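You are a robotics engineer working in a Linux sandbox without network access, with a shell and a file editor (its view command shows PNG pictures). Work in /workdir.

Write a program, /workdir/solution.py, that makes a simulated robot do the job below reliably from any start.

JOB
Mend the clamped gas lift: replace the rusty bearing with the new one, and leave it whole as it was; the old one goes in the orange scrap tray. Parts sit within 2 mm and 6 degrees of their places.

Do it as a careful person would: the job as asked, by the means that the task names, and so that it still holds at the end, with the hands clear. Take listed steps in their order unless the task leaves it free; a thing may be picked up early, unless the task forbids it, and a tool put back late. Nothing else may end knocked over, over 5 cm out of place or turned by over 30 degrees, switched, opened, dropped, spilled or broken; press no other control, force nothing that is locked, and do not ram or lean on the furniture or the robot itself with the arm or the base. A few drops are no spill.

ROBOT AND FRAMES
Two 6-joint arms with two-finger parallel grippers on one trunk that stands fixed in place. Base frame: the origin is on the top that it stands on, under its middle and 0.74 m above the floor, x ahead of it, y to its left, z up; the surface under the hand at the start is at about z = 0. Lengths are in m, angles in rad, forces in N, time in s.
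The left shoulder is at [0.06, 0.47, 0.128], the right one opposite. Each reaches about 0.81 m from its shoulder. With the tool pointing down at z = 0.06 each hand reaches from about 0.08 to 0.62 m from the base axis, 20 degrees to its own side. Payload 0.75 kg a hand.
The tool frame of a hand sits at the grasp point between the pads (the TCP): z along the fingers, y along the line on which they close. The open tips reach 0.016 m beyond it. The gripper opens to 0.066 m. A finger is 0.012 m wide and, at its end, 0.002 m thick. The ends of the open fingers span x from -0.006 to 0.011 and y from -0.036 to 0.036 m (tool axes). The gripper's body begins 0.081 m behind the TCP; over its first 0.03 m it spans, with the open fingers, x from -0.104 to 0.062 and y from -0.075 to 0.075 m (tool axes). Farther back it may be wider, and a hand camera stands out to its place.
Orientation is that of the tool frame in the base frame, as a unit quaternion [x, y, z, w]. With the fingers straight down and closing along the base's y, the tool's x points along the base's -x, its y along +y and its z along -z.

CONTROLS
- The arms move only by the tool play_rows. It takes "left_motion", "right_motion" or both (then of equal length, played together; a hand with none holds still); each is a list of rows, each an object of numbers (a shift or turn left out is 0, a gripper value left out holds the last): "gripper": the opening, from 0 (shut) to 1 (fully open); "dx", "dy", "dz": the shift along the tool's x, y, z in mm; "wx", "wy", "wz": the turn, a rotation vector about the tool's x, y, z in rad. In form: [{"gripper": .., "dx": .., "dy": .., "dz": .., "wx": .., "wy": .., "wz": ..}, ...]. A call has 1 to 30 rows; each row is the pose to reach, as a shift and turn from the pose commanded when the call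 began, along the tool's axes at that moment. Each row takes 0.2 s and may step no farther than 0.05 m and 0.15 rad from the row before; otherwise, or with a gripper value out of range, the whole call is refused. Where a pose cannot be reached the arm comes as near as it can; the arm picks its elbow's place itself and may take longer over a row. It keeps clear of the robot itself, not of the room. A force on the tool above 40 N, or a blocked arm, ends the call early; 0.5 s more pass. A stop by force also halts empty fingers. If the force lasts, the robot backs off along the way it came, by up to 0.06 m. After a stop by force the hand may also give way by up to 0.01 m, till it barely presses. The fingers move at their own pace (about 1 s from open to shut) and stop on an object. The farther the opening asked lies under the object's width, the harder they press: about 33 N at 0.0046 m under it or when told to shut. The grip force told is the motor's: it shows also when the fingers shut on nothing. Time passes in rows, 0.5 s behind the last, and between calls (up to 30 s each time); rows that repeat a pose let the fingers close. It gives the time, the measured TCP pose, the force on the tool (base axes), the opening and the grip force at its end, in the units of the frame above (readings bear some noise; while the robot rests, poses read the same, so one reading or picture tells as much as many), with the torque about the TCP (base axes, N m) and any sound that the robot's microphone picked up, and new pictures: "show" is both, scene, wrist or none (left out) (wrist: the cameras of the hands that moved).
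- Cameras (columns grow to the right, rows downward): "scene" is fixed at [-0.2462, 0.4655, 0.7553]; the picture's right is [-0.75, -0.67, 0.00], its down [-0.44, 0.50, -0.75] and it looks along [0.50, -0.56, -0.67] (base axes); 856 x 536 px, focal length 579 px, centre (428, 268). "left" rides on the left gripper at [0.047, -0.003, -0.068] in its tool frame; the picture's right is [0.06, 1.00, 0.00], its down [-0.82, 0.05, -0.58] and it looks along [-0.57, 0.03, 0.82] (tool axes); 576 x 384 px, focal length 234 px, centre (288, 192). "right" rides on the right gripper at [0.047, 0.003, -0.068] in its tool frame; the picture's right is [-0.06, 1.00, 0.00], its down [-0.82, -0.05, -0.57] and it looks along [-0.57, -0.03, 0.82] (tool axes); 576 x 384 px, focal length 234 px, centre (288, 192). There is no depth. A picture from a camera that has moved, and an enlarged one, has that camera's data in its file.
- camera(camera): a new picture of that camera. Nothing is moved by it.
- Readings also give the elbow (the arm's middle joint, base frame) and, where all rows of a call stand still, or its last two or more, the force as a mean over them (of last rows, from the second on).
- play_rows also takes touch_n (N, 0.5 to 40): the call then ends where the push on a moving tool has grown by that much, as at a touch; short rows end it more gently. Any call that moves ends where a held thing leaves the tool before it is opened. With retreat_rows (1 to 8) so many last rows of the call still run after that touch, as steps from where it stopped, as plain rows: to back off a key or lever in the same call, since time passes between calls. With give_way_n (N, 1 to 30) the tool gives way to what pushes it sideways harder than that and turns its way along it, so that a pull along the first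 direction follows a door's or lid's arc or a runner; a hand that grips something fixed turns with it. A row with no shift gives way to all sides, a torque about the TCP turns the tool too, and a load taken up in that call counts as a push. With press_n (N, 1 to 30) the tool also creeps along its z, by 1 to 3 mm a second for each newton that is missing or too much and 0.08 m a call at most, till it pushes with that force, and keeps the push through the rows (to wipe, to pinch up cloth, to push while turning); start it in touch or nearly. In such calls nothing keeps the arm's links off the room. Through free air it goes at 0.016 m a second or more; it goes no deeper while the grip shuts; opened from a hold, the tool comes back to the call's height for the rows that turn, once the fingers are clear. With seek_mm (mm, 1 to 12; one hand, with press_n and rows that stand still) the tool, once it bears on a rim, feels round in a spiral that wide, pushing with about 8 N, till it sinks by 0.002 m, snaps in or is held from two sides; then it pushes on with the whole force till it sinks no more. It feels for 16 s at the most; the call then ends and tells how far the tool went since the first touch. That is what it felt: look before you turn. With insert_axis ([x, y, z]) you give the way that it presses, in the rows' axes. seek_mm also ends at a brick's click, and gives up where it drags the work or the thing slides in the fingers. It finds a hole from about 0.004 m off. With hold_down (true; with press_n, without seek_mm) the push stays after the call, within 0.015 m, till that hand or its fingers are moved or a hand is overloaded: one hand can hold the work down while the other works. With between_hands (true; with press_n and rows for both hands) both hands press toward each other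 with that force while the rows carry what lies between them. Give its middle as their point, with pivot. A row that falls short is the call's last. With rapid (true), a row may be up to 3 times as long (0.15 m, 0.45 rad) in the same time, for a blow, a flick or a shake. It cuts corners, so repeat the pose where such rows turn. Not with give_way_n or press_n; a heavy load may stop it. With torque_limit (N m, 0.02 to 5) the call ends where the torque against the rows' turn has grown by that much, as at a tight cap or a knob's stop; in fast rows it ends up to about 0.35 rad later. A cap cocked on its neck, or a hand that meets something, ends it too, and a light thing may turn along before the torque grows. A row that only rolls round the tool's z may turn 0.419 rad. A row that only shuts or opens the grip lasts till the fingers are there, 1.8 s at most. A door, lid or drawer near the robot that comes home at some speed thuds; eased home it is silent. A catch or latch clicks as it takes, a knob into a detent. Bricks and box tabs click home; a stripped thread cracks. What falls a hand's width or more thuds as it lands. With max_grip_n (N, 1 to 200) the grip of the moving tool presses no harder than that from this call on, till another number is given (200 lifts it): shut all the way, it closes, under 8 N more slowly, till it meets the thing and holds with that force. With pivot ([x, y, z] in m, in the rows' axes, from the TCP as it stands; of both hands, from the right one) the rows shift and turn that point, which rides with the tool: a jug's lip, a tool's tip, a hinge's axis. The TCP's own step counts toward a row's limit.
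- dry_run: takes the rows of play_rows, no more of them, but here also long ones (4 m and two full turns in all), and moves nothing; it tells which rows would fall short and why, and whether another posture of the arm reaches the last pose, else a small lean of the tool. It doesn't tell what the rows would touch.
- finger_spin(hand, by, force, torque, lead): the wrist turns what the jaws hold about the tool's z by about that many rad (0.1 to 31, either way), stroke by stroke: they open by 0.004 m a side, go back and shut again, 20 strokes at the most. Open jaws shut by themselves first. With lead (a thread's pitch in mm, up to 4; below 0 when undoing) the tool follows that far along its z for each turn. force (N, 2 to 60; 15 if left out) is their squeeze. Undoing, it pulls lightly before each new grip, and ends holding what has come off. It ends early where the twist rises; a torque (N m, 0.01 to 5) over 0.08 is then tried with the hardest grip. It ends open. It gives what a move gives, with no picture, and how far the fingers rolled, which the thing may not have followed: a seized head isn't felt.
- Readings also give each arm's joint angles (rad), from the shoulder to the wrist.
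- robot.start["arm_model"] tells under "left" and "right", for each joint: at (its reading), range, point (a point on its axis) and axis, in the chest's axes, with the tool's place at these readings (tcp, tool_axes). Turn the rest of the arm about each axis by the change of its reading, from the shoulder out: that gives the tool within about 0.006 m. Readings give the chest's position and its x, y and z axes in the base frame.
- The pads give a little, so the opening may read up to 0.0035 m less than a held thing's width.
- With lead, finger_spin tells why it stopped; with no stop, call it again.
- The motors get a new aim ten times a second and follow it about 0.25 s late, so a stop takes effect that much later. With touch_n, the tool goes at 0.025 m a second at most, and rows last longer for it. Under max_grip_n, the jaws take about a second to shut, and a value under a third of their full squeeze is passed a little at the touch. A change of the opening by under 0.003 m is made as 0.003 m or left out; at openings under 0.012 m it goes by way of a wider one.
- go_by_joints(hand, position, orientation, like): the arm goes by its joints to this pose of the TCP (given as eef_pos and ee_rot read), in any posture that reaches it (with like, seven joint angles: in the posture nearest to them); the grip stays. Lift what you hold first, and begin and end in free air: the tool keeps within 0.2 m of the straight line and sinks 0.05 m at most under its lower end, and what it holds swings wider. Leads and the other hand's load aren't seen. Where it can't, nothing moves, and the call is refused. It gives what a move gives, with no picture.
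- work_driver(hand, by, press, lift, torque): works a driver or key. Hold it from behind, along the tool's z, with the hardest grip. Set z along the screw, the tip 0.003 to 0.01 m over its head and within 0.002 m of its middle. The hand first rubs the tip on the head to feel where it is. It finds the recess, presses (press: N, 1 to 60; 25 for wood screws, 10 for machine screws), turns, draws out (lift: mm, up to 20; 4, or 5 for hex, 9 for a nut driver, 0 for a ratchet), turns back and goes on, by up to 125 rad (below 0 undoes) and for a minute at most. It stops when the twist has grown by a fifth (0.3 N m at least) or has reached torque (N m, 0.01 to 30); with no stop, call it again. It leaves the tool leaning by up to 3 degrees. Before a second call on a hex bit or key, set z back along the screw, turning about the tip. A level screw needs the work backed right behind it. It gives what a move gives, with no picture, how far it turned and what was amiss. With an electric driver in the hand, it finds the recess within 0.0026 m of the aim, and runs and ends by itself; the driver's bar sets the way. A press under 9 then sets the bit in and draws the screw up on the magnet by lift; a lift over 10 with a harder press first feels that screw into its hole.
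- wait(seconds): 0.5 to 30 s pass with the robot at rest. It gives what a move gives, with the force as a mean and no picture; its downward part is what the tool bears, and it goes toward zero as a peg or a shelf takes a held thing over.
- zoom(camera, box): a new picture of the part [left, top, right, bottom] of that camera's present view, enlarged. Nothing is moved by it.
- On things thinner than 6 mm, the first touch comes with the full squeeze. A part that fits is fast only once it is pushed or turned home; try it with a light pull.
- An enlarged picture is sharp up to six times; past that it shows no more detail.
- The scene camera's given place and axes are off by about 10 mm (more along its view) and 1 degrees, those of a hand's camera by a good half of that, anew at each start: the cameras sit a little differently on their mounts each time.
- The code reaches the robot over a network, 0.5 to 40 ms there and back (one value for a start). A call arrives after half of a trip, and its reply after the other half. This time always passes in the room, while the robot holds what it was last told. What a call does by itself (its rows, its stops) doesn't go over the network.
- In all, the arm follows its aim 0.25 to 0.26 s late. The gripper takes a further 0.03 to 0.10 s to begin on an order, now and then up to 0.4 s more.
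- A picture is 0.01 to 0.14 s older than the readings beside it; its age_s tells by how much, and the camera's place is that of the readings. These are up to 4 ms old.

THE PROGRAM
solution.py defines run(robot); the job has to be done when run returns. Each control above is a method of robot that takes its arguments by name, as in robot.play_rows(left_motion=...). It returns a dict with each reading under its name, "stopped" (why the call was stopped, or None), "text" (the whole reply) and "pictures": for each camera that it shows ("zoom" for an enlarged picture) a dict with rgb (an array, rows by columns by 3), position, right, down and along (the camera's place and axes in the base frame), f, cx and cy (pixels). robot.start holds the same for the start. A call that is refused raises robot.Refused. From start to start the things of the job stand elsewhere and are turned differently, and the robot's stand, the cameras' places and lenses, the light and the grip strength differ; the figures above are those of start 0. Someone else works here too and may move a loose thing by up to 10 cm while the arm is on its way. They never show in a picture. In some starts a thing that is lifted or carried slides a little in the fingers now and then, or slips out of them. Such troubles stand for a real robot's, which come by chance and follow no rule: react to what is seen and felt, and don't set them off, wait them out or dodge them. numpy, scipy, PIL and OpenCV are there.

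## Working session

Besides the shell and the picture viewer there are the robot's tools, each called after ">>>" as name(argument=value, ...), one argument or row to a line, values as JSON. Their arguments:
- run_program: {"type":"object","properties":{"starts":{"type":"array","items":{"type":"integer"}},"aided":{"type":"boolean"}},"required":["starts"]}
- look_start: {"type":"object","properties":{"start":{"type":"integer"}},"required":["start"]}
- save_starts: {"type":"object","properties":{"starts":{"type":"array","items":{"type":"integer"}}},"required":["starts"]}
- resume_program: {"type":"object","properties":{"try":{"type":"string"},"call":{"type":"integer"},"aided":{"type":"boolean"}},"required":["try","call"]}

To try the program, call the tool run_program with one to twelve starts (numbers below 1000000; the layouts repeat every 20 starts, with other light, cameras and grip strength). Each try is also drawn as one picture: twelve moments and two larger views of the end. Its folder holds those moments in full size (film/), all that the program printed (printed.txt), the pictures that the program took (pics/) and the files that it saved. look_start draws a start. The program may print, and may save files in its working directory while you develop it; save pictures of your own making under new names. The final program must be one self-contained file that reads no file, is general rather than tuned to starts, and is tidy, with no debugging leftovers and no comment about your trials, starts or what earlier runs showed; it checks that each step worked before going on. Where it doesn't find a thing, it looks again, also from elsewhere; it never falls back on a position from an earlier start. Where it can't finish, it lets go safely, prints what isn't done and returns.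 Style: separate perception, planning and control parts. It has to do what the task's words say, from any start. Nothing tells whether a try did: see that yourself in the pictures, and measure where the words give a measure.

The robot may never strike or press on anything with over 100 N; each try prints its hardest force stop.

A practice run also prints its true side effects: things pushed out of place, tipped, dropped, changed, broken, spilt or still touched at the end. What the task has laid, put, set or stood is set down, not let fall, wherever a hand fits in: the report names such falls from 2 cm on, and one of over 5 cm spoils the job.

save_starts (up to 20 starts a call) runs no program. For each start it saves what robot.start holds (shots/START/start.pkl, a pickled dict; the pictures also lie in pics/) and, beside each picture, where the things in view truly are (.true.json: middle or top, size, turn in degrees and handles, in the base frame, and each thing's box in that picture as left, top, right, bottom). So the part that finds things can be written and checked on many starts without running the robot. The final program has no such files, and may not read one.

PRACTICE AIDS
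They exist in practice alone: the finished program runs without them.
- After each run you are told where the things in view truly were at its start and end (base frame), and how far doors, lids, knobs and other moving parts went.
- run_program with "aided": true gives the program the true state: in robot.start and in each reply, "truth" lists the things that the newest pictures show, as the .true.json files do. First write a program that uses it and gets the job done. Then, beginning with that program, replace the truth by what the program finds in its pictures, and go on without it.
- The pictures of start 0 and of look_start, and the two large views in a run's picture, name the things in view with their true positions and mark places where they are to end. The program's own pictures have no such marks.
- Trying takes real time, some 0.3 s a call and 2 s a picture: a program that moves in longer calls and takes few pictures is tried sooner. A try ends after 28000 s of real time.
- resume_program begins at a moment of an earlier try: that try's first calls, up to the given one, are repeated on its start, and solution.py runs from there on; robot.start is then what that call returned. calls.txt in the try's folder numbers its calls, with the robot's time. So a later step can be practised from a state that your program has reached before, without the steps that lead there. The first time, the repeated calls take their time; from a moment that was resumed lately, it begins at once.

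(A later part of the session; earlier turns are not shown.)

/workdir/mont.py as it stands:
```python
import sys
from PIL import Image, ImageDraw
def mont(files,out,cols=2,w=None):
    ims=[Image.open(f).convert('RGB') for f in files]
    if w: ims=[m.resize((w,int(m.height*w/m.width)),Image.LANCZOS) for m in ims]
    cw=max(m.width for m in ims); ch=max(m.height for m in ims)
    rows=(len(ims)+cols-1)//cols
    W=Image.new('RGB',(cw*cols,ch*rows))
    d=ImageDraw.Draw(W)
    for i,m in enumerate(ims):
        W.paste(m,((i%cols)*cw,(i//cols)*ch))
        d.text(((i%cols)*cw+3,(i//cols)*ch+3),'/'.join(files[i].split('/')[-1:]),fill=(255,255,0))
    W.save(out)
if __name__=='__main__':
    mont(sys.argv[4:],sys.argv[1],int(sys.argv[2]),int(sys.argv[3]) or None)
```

>>> run_program(
  starts=[0,1,2,3,4,9],
  aided=true,
)

```text
start 0: the program ran to its end; ended at 332 s after 210 calls; force stops 0; side effects: none; picture: runs/015_start0/film.png
truly, at the start (base frame, m): new bearing middle [0.23, -0.131, 0.01], turned -106.0 degrees; outer tube middle [0.25, 0.05, 0.133], turned -90.0 degrees; brass washer middle [0.25, 0.05, 0.196], turned -90.0 degrees; retaining cap middle [0.25, 0.05, 0.207], turned -90.0 degrees; orange scrap tray top [0.119, 0.151, 0.004], turned -100.0 degrees; leaflet middle [0.475, -0.024, 0.133], turned -74.0 degrees; orange scrap tray middle [0.119, 0.151, 0.014], turned -100.0 degrees
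truly, at the end (base frame, m): rubber bumper middle [0.25, 0.05, 0.135], turned -90.0 degrees; thrust washer middle [0.25, 0.05, 0.171], turned -91.0 degrees; new bearing middle [0.25, 0.05, 0.176], turned -104.0 degrees; thrust washer middle [0.467, -0.54, 0.002], turned -170.0 degrees; cushion ring middle [0.407, -0.417, 0.004], turned -150.0 degrees; outer tube middle [0.555, -0.471, 0.061], turned -159.0 degrees; brass washer middle [0.406, -0.531, 0.002], turned -169.0 degrees; retaining cap middle [0.415, -0.473, 0.008], turned -159.0 degrees; rusty bearing middle [0.094, 0.14, 0.008], turned -102.0 degrees; orange scrap tray top [0.114, 0.152, 0.004], turned -96.0 degrees; leaflet middle [0.475, -0.024, 0.133], turned -74.0 degrees; orange scrap tray middle [0.114, 0.152, 0.014], turned -96.0 degrees
332 EXC  
  File "solution.py", line 1111, in w
    try: r=fn(*a,**k)
           ~~^^^^^^^^
  File "solution.py", line 1055, in thread
    raise Failure(f"the {part.name} doesn't sit in its place")
<run_path>.Failure: the new bearing doesn't sit in its place

332 END cpu 8

start 1: the program ran to its end; ended at 92 s after 67 calls; force stops 0; side effects: none; picture: runs/015_start1/film.png
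truly, at the start (base frame, m): new bearing middle [0.284, -0.262, 0.01], turned -87.0 degrees; outer tube middle [0.3, -0.1, 0.133], turned -90.0 degrees; brass washer middle [0.3, -0.1, 0.196], turned -90.0 degrees; retaining cap middle [0.3, -0.1, 0.207], turned -90.0 degrees; orange scrap tray top [0.225, 0.099, 0.004], turned -59.0 degrees; leaflet middle [0.552, -0.043, 0.133], turned -72.0 degrees
truly, at the end (base frame, m): new bearing middle [0.285, -0.262, 0.01], turned -88.0 degrees; outer tube middle [0.3, -0.1, 0.133], turned -90.0 degrees; brass washer middle [0.271, -0.24, 0.008], turned -57.0 degrees; retaining cap middle [0.414, -0.463, 0.008], turned -150.0 degrees; orange scrap tray top [0.225, 0.099, 0.004], turned -59.0 degrees; leaflet middle [0.552, -0.043, 0.133], turned -72.0 degrees
92 EXC  ], opening)
    ~~~~~~~~~^^^^^^^^^^^^^^^^^^^^^^^^^^^^^^^^^^
  File "solution.py", line 697, in play
    raise Mishap(trouble)
<run_path>.Mishap: stopped in row 11 (right hand): the held thing left the tool; the commanded pose is now the measured one

92 END cpu 3

start 2: the program ran to its end; ended at 353 s after 223 calls; force stops 0; side effects: none; picture: runs/015_start2/film.png
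truly, at the start (base frame, m): new bearing middle [0.205, -0.21, 0.022], turned -90.0 degrees; outer tube middle [0.25, -0.05, 0.133], turned -90.0 degrees; brass washer middle [0.25, -0.05, 0.196], turned -90.0 degrees; retaining cap middle [0.25, -0.05, 0.207], turned -90.0 degrees; orange scrap tray top [0.203, 0.181, 0.004], turned -62.0 degrees; orange scrap tray middle [0.203, 0.181, 0.014], turned -62.0 degrees
truly, at the end (base frame, m): rubber bumper middle [0.25, -0.05, 0.135], turned -90.0 degrees; thrust washer middle [0.25, -0.05, 0.171], turned -93.0 degrees; new bearing middle [0.25, -0.05, 0.176], turned -84.0 degrees; thrust washer middle [0.469, -0.54, 0.002], turned -170.0 degrees; cushion ring middle [0.415, -0.417, 0.004], turned -150.0 degrees; retaining cap middle [0.42, -0.473, 0.008], turned -159.0 degrees; rusty bearing middle [0.202, 0.165, 0.008], turned -89.0 degrees; orange scrap tray top [0.205, 0.177, 0.004], turned -63.0 degrees; orange scrap tray middle [0.205, 0.177, 0.014], turned -63.0 degrees
353 EXC   part.height, UPRIGHT if flat else LEANING)
  File "solution.py", line 1111, in w
    try: r=fn(*a,**k)
           ~~^^^^^^^^
  File "solution.py", line 973, in grasp
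    raise Mishap("the fingers missed it")
<run_path>.Mishap: the fingers missed it

353 END cpu 14

start 3: the program ran to its end; ended at 410 s after 259 calls; force stops 0; side effects: none; picture: runs/015_start3/film.png
truly, at the start (base frame, m): new bearing middle [0.287, -0.206, 0.015], turned -99.0 degrees; outer tube middle [0.3, 0.0, 0.133], turned -90.0 degrees; brass washer middle [0.3, 0.0, 0.196], turned -90.0 degrees; retaining cap middle [0.3, 0.0, 0.207], turned -90.0 degrees; orange scrap tray top [0.316, 0.17, 0.004], turned -65.0 degrees; orange scrap tray middle [0.316, 0.17, 0.014], turned -65.0 degrees
truly, at the end (base frame, m): rubber bumper middle [0.3, 0.0, 0.135], turned -90.0 degrees; thrust washer middle [0.3, 0.0, 0.172], turned -91.0 degrees; new bearing middle [0.3, 0.0, 0.177], turned -5.0 degrees; thrust washer middle [0.479, -0.529, 0.002], turned -176.0 degrees; outer tube middle [0.556, -0.466, 0.061], turned -156.0 degrees; brass washer middle [0.419, -0.517, 0.002], turned -162.0 degrees; retaining cap middle [0.42, -0.463, 0.008], turned -155.0 degrees; rusty bearing middle [0.314, 0.183, 0.008], turned -77.0 degrees; orange scrap tray top [0.315, 0.168, 0.004], turned -65.0 degrees; orange scrap tray middle [0.315, 0.168, 0.014], turned -65.0 degrees
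410 EXC   part.height, UPRIGHT if flat else LEANING)
  File "solution.py", line 1111, in w
    try: r=fn(*a,**k)
           ~~^^^^^^^^
  File "solution.py", line 973, in grasp
    raise Mishap("the fingers missed it")
<run_path>.Mishap: the fingers missed it

410 END cpu 15

start 4: the program ran to its end; ended at 341 s after 221 calls; force stops 0; side effects: none; picture: runs/015_start4/film.png
truly, at the start (base frame, m): new bearing middle [0.255, -0.21, 0.022], turned -90.0 degrees; outer tube middle [0.3, -0.05, 0.133], turned -90.0 degrees; brass washer middle [0.3, -0.05, 0.196], turned -90.0 degrees; retaining cap middle [0.3, -0.05, 0.207], turned -90.0 degrees; orange scrap tray top [0.184, 0.046, 0.004], turned -64.0 degrees
truly, at the end (base frame, m): rubber bumper middle [0.3, -0.05, 0.135], turned -90.0 degrees; thrust washer middle [0.3, -0.05, 0.171], turned -91.0 degrees; new bearing middle [0.3, -0.05, 0.176], turned -82.0 degrees; thrust washer middle [0.47, -0.539, 0.002], turned -161.0 degrees; cushion ring middle [0.412, -0.417, 0.004], turned -129.0 degrees; outer tube middle [0.554, -0.472, 0.061], turned -151.0 degrees; brass washer middle [0.409, -0.528, 0.002], turned -148.0 degrees; retaining cap middle [0.416, -0.472, 0.008], turned -153.0 degrees; rusty bearing middle [0.168, 0.054, 0.008], turned -93.0 degrees; orange scrap tray top [0.181, 0.048, 0.004], turned -64.0 degrees; orange scrap tray middle [0.181, 0.048, 0.014], turned -64.0 degrees; leaflet middle [0.571, 0.019, 0.133], turned -80.0 degrees
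341 EXC  
  File "solution.py", line 1111, in w
    try: r=fn(*a,**k)
           ~~^^^^^^^^
  File "solution.py", line 1055, in thread
    raise Failure(f"the {part.name} doesn't sit in its place")
<run_path>.Failure: the new bearing doesn't sit in its place

341 END cpu 8

start 9: the program ran to its end; ended at 330 s after 214 calls; force stops 0; side effects: none; picture: runs/015_start9/film.png
truly, at the start (base frame, m): new bearing middle [0.207, -0.285, 0.01], turned -85.0 degrees; outer tube middle [0.25, -0.1, 0.133], turned -90.0 degrees; brass washer middle [0.25, -0.1, 0.196], turned -90.0 degrees; retaining cap middle [0.25, -0.1, 0.207], turned -90.0 degrees; orange scrap tray top [0.202, 0.073, 0.004], turned -118.0 degrees; leaflet middle [0.427, -0.147, 0.133], turned -88.0 degrees
truly, at the end (base frame, m): rubber bumper middle [0.25, -0.1, 0.135], turned -90.0 degrees; thrust washer middle [0.25, -0.1, 0.172], turned -90.0 degrees; new bearing middle [0.25, -0.1, 0.177], turned -99.0 degrees; thrust washer middle [0.467, -0.533, 0.002], turned -168.0 degrees; outer tube middle [0.555, -0.467, 0.061], turned -152.0 degrees; brass washer middle [0.413, -0.524, 0.002], turned -147.0 degrees; rusty bearing middle [0.191, 0.087, 0.008], turned -88.0 degrees; orange scrap tray top [0.196, 0.073, 0.004], turned -118.0 degrees; leaflet middle [0.427, -0.147, 0.133], turned -88.0 degrees; orange scrap tray middle [0.196, 0.073, 0.014], turned -118.0 degrees
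330 EXC  
  File "solution.py", line 1111, in w
    try: r=fn(*a,**k)
           ~~^^^^^^^^
  File "solution.py", line 1055, in thread
    raise Failure(f"the {part.name} doesn't sit in its place")
<run_path>.Failure: the new bearing doesn't sit in its place

330 END cpu 8
```

```bash
cd /workdir && sed -n '/TAKE_OFF left/,$p' runs/015_start0/log.txt | cut -c1-230 | head -110; echo; sed -n '/TAKE_OFF right brass/,$p' runs/015_start1/log.txt | cut -c1-200 | head -22
```

```text
 254.2 #158  TAKE_OFF left rusty bearing
 256.1 #159   GRASP left rusty bearing [251.2  55.1 184.7] az-85 False
 257.4 #160    settle 1 [[-0.5 0.2 -47.8] [0.9 0.0 0.3]] bias [0.3 0.  0.1]
 257.4 #161    pic 38 at [249.8  54.4 199.4]
 257.4 #161    find_round [251.2  55.1 184.7] 0.006 0.005 -> <[253.2  55.  184.5] tilt 0.0 sh 0.92>
 257.4 #161    paint_share  -> 0.908
 259.3 #162    settle 1 [[3.4 1.3 -18.9] [-0.2 -0.3 -0.1]] bias [ 0.2 -0.1  0.1]
 260.6 #163          T rusty bearing [0.25, 0.05, 0.177] tilt 2
 260.6 #163    grip 23.8 32.7 at [254.6  56.7 180.4]
 260.6 #163   grasp  -> [253.2  55.7 180.5]
 264.0 #164         T rusty bearing [0.251, 0.048, 0.218] tilt 2
 264.0 #165   pic 39 at [253.   54.  222.6]
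 264.0 #165   find_round [253.8  54.7 226.5] 0.005 0.005 -> <[253.   53.  226.7] tilt 0.0 sh 0.78>
 264.0 #165   paint_share  -> 0.992
 264.0 #165   check_grip left -> [ 3.4  0.  -2.6]
 264.0 #165  SCRAP left rusty bearing
 264.0 #165   SPOT left
 264.0 #165    find_patch  -> <[112.6 156.6  22.4] tilt 0.0 sh 0.98>
 264.0 #165   spot  -> <[112.6 156.6  22.4] tilt 0.0 sh 0.98>
 267.2 #166         T rusty bearing [0.095, 0.285, 0.245] tilt 3
 267.2 #167   pic 40 at [ 90.3 284.3 250. ]
 267.2 #167   find_patch  -> <[108.2 147.3  22.4] tilt 0.0 sh 0.85>
 267.2 #168   stance left [108.2 147.3   9.7] 0.035 rusty bearing -> az-101
 269.6 #169         T rusty bearing [0.11, 0.143, 0.245] tilt 2
 269.6 #169   SET_DOWN left [108.2 147.3   9.7] az-101
 272.7 #170          T rusty bearing [0.097, 0.143, 0.022] tilt 3
 272.7 #170    settle 1 [[-0.9 -0.3 -225.2] [-0.4 -0.3 1.3]] bias [ 0.1 -0.2  0.4]
 274.4 #171          T rusty bearing [0.096, 0.143, 0.017] tilt 2
 276.0 #172          T rusty bearing [0.096, 0.142, 0.014] tilt 2
 277.5 #173          T rusty bearing [0.096, 0.142, 0.01] tilt 2
 279.1 #174          T rusty bearing [0.097, 0.141, 0.008] tilt 2
 279.1 #174          T orange scrap tray [0.118, 0.151, 0.014] tilt 0
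 281.1 #175          T rusty bearing [0.097, 0.139, 0.008] tilt 1
 281.1 #175          T orange scrap tray [0.118, 0.15, 0.014] tilt 0
 281.1 #175    sink False off [ 2.1 -3.6 21.3] at [110.3 143.7   8. ] F [-2.3, 3.2, 6.9]
 282.3 #176          T rusty bearing [0.094, 0.14, 0.008] tilt 0
 282.3 #176          T orange scrap tray [0.115, 0.152, 0.014] tilt 0
 283.4 #177          T orange scrap tray [0.114, 0.152, 0.014] tilt 0
 285.2 #179    pic 41 at [111.  142.3  41.4]
 285.2 #179    find_round [110.3 143.7  12. ] 0.008 0.010 -> <[103.8 142.4  13.5] tilt 0.0 sh 1.00>
 285.2 #179    paint_share  -> 1.000
 291.3 #180  PICK_UP right new bearing
 291.3 #180   SEARCH right new bearing
 295.2 #182    pic 42 at [ 231.6 -169.3  249.8]
 295.2 #182    spot_part  -> [[231.3, -138.6, 5.7]]
 295.2 #183    pic 43 at [ 231.6 -169.3  249.8]
 295.2 #183    find_round [ 231.3 -138.6    5.7] 0.005 0.020 -> <[ 232.  -138.9    5.4] tilt 0.9 sh 1.00>
 295.2 #183    paint_share  -> 0.633
 295.2 #183   search  -> <[ 232.  -138.9    5.4] tilt 0.9 sh 1.00>
 295.2 #184   stance right [ 232.  -138.9    1.4] 0.035 new bearing [   0.    0. 1000.] -> az88
 297.5 #185   LEVEL_ON_BOARD az88
 299.9 #187    pic 44 at [ 231.5 -168.9   81.5]
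 299.9 #187    find_rectangle  -> <[ 231.4 -168.2    0.2] tilt 0.1 sh 1.00>
 299.9 #187    level [ 1.179 -3.03   0.   ] -> [ 1.276 -3.041  0.   ]
 299.9 #187   level_on_board  -> True
 301.4 #189   pic 45 at [ 232.9 -140.3   65.9]
 301.4 #189   find_round [ 232.  -138.9    5.4] 0.020 0.012 -> <[ 232.4 -140.2    6.6] tilt 0.0 sh 1.00>
 301.4 #189   paint_share  -> 0.650
 301.4 #189   GRASP right new bearing [ 232.4 -140.2    6.6] az88 False
 302.9 #190    settle 1 [[-0.5 0.1 -44.3] [0.9 1.3 -0.2]] bias [0.8 0.3 0.5]
 302.9 #191    pic 46 at [ 231.7 -142.1   22.4]
 302.9 #191    find_round [ 232.4 -140.2    6.6] 0.006 0.005 -> <[ 232.6 -139.8    7.6] tilt 0.0 sh 1.00>
 302.9 #191    paint_share  -> 0.625
 304.7 #192    settle 1 [[0.9 1.6 -18.8] [0.1 -0.1 -0.1]] bias [0.8 0.2 0.5]
 305.9 #193          T new bearing [0.231, -0.131, 0.01] tilt 0
 305.9 #193    grip 24.6 33.3 at [ 232.7 -139.4    4. ]
 305.9 #193   grasp  -> [ 232.6 -140.5    3.6]
 307.8 #194         T new bearing [0.231, -0.131, 0.033] tilt 0
 307.8 #194  pick_up  -> True
 307.8 #194  THREAD right new bearing
 311.8 #195         T new bearing [0.25, 0.052, 0.264] tilt 0
 311.8 #196   pic 47 at [253.9  41.5 254.3]
 311.8 #196   find_round [253.5  41.9 258.2] 0.005 0.005 -> <[254.   43.  258.1] tilt 0.0 sh 0.85>
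 311.8 #196   paint_share  -> 0.633
 311.8 #196   check_grip right -> [ 3.2  0.1 -2.6]
 313.6 #197         T new bearing [0.25, 0.051, 0.214] tilt 0
 314.7 #198         T new bearing [0.251, 0.05, 0.215] tilt 0
 314.7 #198   settle 2 [[-0.0 -1.6 -47.1] [0.1 -0.1 2.2] [-0.7 0.2 1.6]] bias [0.6 0.3 1.9]
 316.1 #199         T new bearing [0.25, 0.051, 0.211] tilt 0
 317.2 #200         T new bearing [0.249, 0.05, 0.211] tilt 0
 318.6 #201         T new bearing [0.25, 0.051, 0.212] tilt 0
 318.6 #201   settle 3 [[-0.7 0.2 -4.4] [-0.1 -0.7 -0.3] [0.6 0.3 0.1] [0.3 -0.1 -0.9]] bias [0.8 0.1 1.6]
 318.6 #202   pic 48 at [253.9  39.4 202.3]
 318.6 #202   find_round [253.6  40.1 206. ] 0.005 0.005 -> <[254.   40.9 206.2] tilt 0.0 sh 0.83>
 318.6 #202   paint_share  -> 0.633
 318.6 #202   check_grip right -> [ 3.2  0.1 -2.6]
 320.8 #203         T new bearing [0.25, 0.05, 0.205] tilt 0
 323.2 #204         T new bearing [0.25, 0.05, 0.193] tilt 0
 325.3 #205         T new bearing [0.25, 0.05, 0.183] tilt 0
 327.5 #206         T thrust washer [0.25, 0.05, 0.171] tilt 0
 327.5 #206         T new bearing [0.25, 0.05, 0.176] tilt 0
 327.5 #206   sink True off [ 0.7 -0.6  3.5] at [254.6  39.4 166.6] F [1.5, 2.1, 4.3]
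 329.0 #207         T new bearing [0.25, 0.05, 0.176] tilt 2
 332.3 #210   pic 49 at [254.6  39.9 215.1]
 332.3 #210   find_round [254.   41.4 169. ] 0.003 0.005 -> <[254.5  40.6 171.3] tilt 0.0 sh 0.79>
 332.3 #210   paint_share  -> 0.617
 332.3 #210  Traceback (most recent call last):
  File "solution.py", line 1164, in run
    try: _run(Spy(robot))
         ~~~~^^^^^^^^^^^^
  File "solution.py", line 1080, in run
    Job(robot).run()
    ~~~~~~~~~~~~~~^^
  File "solution.py", line 1075, in run
    self.thread(right, part)
    ~~~~~~~~~~~^^^^^^^^^^^^^
  File "solution.py", line 1111, in w
    try: r=fn(*a,**k)
           ~~^^^^^^^^
  File "solution.py", line 1055, in thread

  74.3 #56  TAKE_OFF right brass washer
  80.2 #57   GRASP right brass washer [ 295.5 -103.   197.4] az77 True
  81.5 #58    settle 1 [[-0.2 -0.0 -38.0] [0.7 0.7 -1.1]] bias [0.  0.  0.7]
  81.5 #59    pic 19 at [ 294.5 -103.6  213.5]
  81.5 #59    find_round [ 295.5 -103.   197.4] 0.006 0.005 -> <[ 297.9 -102.8  199.4] tilt 0.0 sh 1.00>
  81.5 #59    paint_share  -> 1.000
  83.0 #60    settle 1 [[3.2 0.1 -15.1] [0.3 -0.2 -0.7]] bias [ 0.1 -0.1  0.5]
  84.7 #61          T outer tube [0.3, -0.1, 0.133] tilt 1
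  84.7 #61          T brass washer [0.3, -0.1, 0.196] tilt 1
  86.1 #62    grip 21.2 33.1 at [ 298.9 -102.9  196.1]
  86.1 #62   grasp  -> [ 297.7 -103.5  195.4]
  88.2 #63         T brass washer [0.299, -0.101, 0.216] tilt 2
  88.2 #64   pic 20 at [ 297.2 -103.1  216.7]
  88.2 #64   find_round [ 297.9 -103.   221.1] 0.005 0.005 -> <[ 297.1 -103.5  219.5] tilt 0.0 sh 0.77>
  88.2 #64   paint_share  -> 1.000
  88.2 #64   check_grip right -> [ 1.  -0.  -2.6]
  88.2 #64  LAY_ASIDE right brass washer
  88.2 #65   stance right [ 404.9 -525.     5.1] 0.033 brass washer -> az11
  91.7 #66   !! play_rows {'stopped': 'stopped in row 11 (right hand): the held thing left the tool; the commanded pose is now the measured one', 'heard': 'thud'}
  91.7 #66         T new bearing [0.285, -0.262, 0.01] tilt 0
  91.7 #66         T brass washer [0.271, -0.24, 0.008] tilt 0
  92.4 #67  Traceback (most recent call last):
```

```bash
cd /workdir && sed -n '/PICK_UP right thrust/,/Traceback/p' runs/015_start2/log.txt | cut -c1-230 | head -40; sed -n '/PICK_UP right thrust/,/Traceback/p' runs/015_start3/log.txt | cut -c1-230 | tail -12; grep -h "settle [4-9]" runs/015_start*/log.txt | cut -c1-260
```

```text
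 323.4 #206  PICK_UP right thrust washer
 323.4 #206   SEARCH right thrust washer
 329.7 #208          T thrust washer [0.469, -0.54, 0.002] tilt 0
 329.7 #208    pic 49 at [ 463.8 -538.9  249.3]
 329.7 #208    spot_part  -> [[466.3, -541.9, 1.0], [543.9, -478.9, 1.0], [249.7, -757.0, 1.0], [615.6, -436.5, 1.0]]
 329.7 #209    pic 50 at [ 463.8 -538.9  249.3]
 329.7 #209    find_round [ 466.3 -541.9    1. ] 0.005 0.020 -> <[ 466.6 -541.4   24. ] tilt 19.3 sh 0.99>
 329.7 #209    paint_share  -> 1.000
 329.7 #209   search  -> <[ 466.6 -541.4   24. ] tilt 19.3 sh 0.99>
 329.7 #210   stance right [ 466.6 -541.4   19.5] 0.038 thrust washer [191.4 270.3 943.6] -> az55
 335.6 #213   pic 51 at [ 465.8 -542.6   84.5]
 335.6 #213   find_round [ 466.6 -541.4   24. ] 0.020 0.012 -> <[ 464.6 -542.3   10.9] tilt 16.9 sh 0.95>
 335.6 #213   paint_share  -> 1.000
 335.6 #213   GRASP right thrust washer [ 464.6 -542.3   10.9] az55 True
 339.9 #214    settle 1 [[-1.1 0.3 -58.7] [-0.0 0.0 0.2]] bias [-0.5 -0.8  0.2]
 339.9 #215    pic 52 at [ 464.5 -543.6   25.4]
 339.9 #215    find_round [ 464.6 -542.3   10.9] 0.006 0.005 -> <[ 464.2 -542.     6.2] tilt 14.8 sh 0.83>
 339.9 #215    paint_share  -> 1.000
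 346.9 #219    settle 4 [[-0.7 1.0 -19.2] [-0.1 1.2 0.0] [0.7 -0.2 -0.0] [-0.4 0.6 -0.1] [-0.3 -0.1 -0.0]] bias [-0.6 -0.4  0.2]
 350.4 #221    grip 0.0 25.7 at [ 463.4 -542.2    0.9]
 352.9 #223  Traceback (most recent call last):
 400.5 #251   pic 57 at [ 466.4 -531.9   89.2]
 400.5 #251   find_round [ 466.9 -531.7   28.4] 0.020 0.012 -> <[ 466.3 -533.7   14.9] tilt 0.0 sh 0.88>
 400.5 #251   paint_share  -> 1.000
 400.5 #251   GRASP right thrust washer [ 466.3 -533.7   14.9] az11 True
 402.1 #252    settle 1 [[-0.1 -1.7 -59.3] [1.1 -0.4 -1.1]] bias [0.6 0.1 1.2]
 402.1 #253    pic 58 at [ 464.5 -533.4   30.4]
 402.1 #253    find_round [ 466.3 -533.7   14.9] 0.006 0.005 -> <[ 465.4 -535.5    9.7] tilt 0.0 sh 0.80>
 402.1 #253    paint_share  -> 1.000
 404.6 #255    settle 2 [[0.3 -2.3 -20.7] [-0.7 0.1 -1.6] [-0.2 -0.1 -0.5]] bias [0.4 0.  0.5]
 407.4 #257          T thrust washer [0.479, -0.529, 0.002] tilt 0
 407.4 #257    grip 0.0 25.4 at [ 464.4 -536.1    4.2]
 409.9 #259  Traceback (most recent call last):
 127.8 #82    settle 5 [[1.1 -0.6 -57.1] [1.3 -0.5 -2.8] [1.1 0.9 -0.1] [-0.2 -0.9 -1.9] [0.9 0.7 0.1] [-0.3 0.0 -0.4]] bias [ 1.1 -0.  -0.3]
 173.6 #106    settle 4 [[-0.8 -1.1 -16.2] [-0.5 -0.9 3.7] [-0.9 -0.8 0.8] [-0.6 0.1 0.8] [-0.1 0.2 -0.1]] bias [ 0.6 -0.6  0.8]
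 216.0 #131    settle 7 [[0.2 -0.9 -16.0] [0.3 -0.7 -0.3] [1.2 -0.2 0.7] [1.3 -0.3 0.5] [1.3 -0.4 -0.0] [-0.0 1.2 -0.0] [-0.0 0.0 -1.9] [-0.1 1.1 0.1]] bias [ 0.6 -0.   0.8]
  50.3 #41    settle 7 [[2.5 -0.4 -24.8] [0.0 -0.9 0.8] [0.2 -0.3 1.7] [-0.3 0.2 1.7] [0.3 0.4 1.4] [-0.6 0.0 0.8] [0.1 -0.4 -1.1] [0.4 -0.8 -1.3]] bias [ 0.1 -0.5  1.5]
  48.8 #38    settle 4 [[-0.8 -1.3 -24.1] [1.2 -0.3 0.0] [-1.2 0.4 0.0] [-0.6 0.4 0.1] [-0.5 -0.3 -0.3]] bias [-0.4 -0.3  0.3]
 126.1 #83    settle 7 [[0.3 0.1 -60.9] [0.1 -1.2 0.4] [0.1 -1.0 0.4] [-0.1 -1.1 0.6] [1.3 1.0 2.2] [-1.0 -0.6 -1.6] [-0.6 0.4 0.8] [-0.4 0.5 0.8]] bias [-0.5 -0.4  1.7]
 250.7 #157    settle 6 [[2.3 1.9 -20.6] [0.5 -0.6 0.0] [-1.2 0.3 -0.2] [-0.2 1.1 0.5] [0.1 -0.6 1.5] [0.4 -0.0 1.1] [0.2 0.1 -0.3]] bias [-0.2  0.1  0.6]
 346.9 #219    settle 4 [[-0.7 1.0 -19.2] [-0.1 1.2 0.0] [0.7 -0.2 -0.0] [-0.4 0.6 -0.1] [-0.3 -0.1 -0.0]] bias [-0.6 -0.4  0.2]
  47.1 #36    settle 4 [[0.0 -0.5 -22.6] [0.0 0.9 1.6] [-0.2 0.2 0.8] [0.7 -0.5 -1.9] [-0.2 -0.4 -0.3]] bias [-0.  -0.1  0.9]
  88.7 #62    settle 7 [[0.0 -0.9 -11.5] [0.6 -0.3 1.0] [0.2 1.0 0.6] [0.8 0.5 -1.8] [0.0 1.0 1.0] [-0.3 -1.0 -2.5] [0.7 0.7 1.4] [0.4 1.2 1.5]] bias [0.4 0.5 0.4]
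 174.2 #109    settle 6 [[-0.8 -1.2 -16.0] [-0.1 -0.4 2.9] [-0.8 -0.9 1.1] [-1.1 -0.9 0.5] [-1.4 -0.4 1.2] [-0.9 -0.1 0.7] [-0.4 -0.2 0.7]] bias [-1.1 -1.1  0.4]
 214.7 #132    settle 5 [[0.9 -0.2 -18.6] [1.7 0.0 -0.4] [-0.4 1.1 -0.2] [0.8 0.3 -0.8] [-0.8 0.5 -0.4] [-0.3 0.5 -0.2]] bias [-0.6 -0.2 -0.6]
 261.7 #165    settle 4 [[-0.4 -0.9 -18.5] [-0.1 -0.7 1.2] [-1.3 0.6 -0.1] [-0.3 -0.5 1.1] [0.4 0.4 0.3]] bias [-0.3 -0.2  0.7]
 319.2 #201    settle 4 [[0.3 0.8 -19.4] [0.0 -0.6 1.3] [-0.2 0.4 0.9] [0.3 -0.3 0.9] [0.3 -0.3 0.7]] bias [0.2 0.3 1. ]
  48.2 #40    settle 5 [[-0.3 0.1 -23.2] [-0.3 -0.8 0.4] [-0.4 -0.8 1.9] [0.1 -0.2 2.0] [-0.7 0.8 0.9] [0.2 0.2 -0.7]] bias [-0.3 -1.   3.1]
 127.4 #85    settle 5 [[0.1 0.3 -61.5] [1.4 -0.4 -1.2] [1.1 0.4 0.4] [0.3 0.7 -0.9] [-0.0 -0.1 1.0] [-0.1 -0.5 0.5]] bias [-0.7  0.2  1.7]
 174.2 #112    settle 6 [[-1.9 -0.0 -19.5] [-1.6 -0.6 0.6] [-0.4 0.2 1.2] [-0.4 0.9 2.0] [0.1 1.1 0.3] [0.1 -1.0 -1.3] [0.0 -0.7 -0.3]] bias [-0.2 -0.   0.9]
 216.4 #137    settle 6 [[-1.6 -0.5 -18.6] [0.8 0.2 1.5] [-1.7 -2.5 -4.2] [1.4 1.9 4.9] [-1.1 -1.0 -2.5] [0.6 0.3 1.3] [0.4 0.1 0.8]] bias [-0.2 -0.3  0.2]
 317.1 #205    settle 5 [[-0.3 -0.6 -20.4] [-1.1 -1.0 -0.3] [-1.1 -0.1 0.1] [0.8 1.4 2.1] [-0.7 0.3 0.1] [0.2 0.5 0.4]] bias [-0.2 -0.1  0.7]
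  49.3 #38    settle 6 [[-0.7 1.2 -25.9] [-0.6 -0.4 1.4] [-1.3 -0.2 0.5] [-0.2 -0.0 1.0] [0.2 -0.1 1.0] [0.8 -0.2 0.7] [0.6 -0.2 0.6]] bias [-0.2 -0.1  1.4]
 170.8 #106    settle 6 [[0.1 0.5 -17.8] [-0.1 -1.0 2.1] [-0.6 -1.3 -0.1] [0.3 0.6 2.7] [-0.8 -0.2 -1.1] [0.4 -0.3 1.2] [-0.1 0.2 0.7]] bias [0.4 0.3 2. ]
 209.2 #128    settle 4 [[-1.9 2.2 -18.6] [0.6 0.6 -0.7] [0.4 0.2 -1.0] [0.6 -0.5 -0.1] [-0.4 -0.1 0.2]] bias [0.  0.8 1. ]
 318.0 #205   settle 4 [[0.7 -0.4 -5.3] [-0.5 0.7 1.2] [-0.2 0.8 -0.6] [-0.5 -0.3 -0.3] [0.3 0.2 0.2]] bias [-0.2  1.  -0.6]
```

```bash
cd /workdir && python3 mont.py m.png 4 400 runs/015_start2/{050,051,052}*.png runs/015_start3/{057,058}*.png runs/015_start0/{040,041,049}*.png
```

```text
(no output)
```

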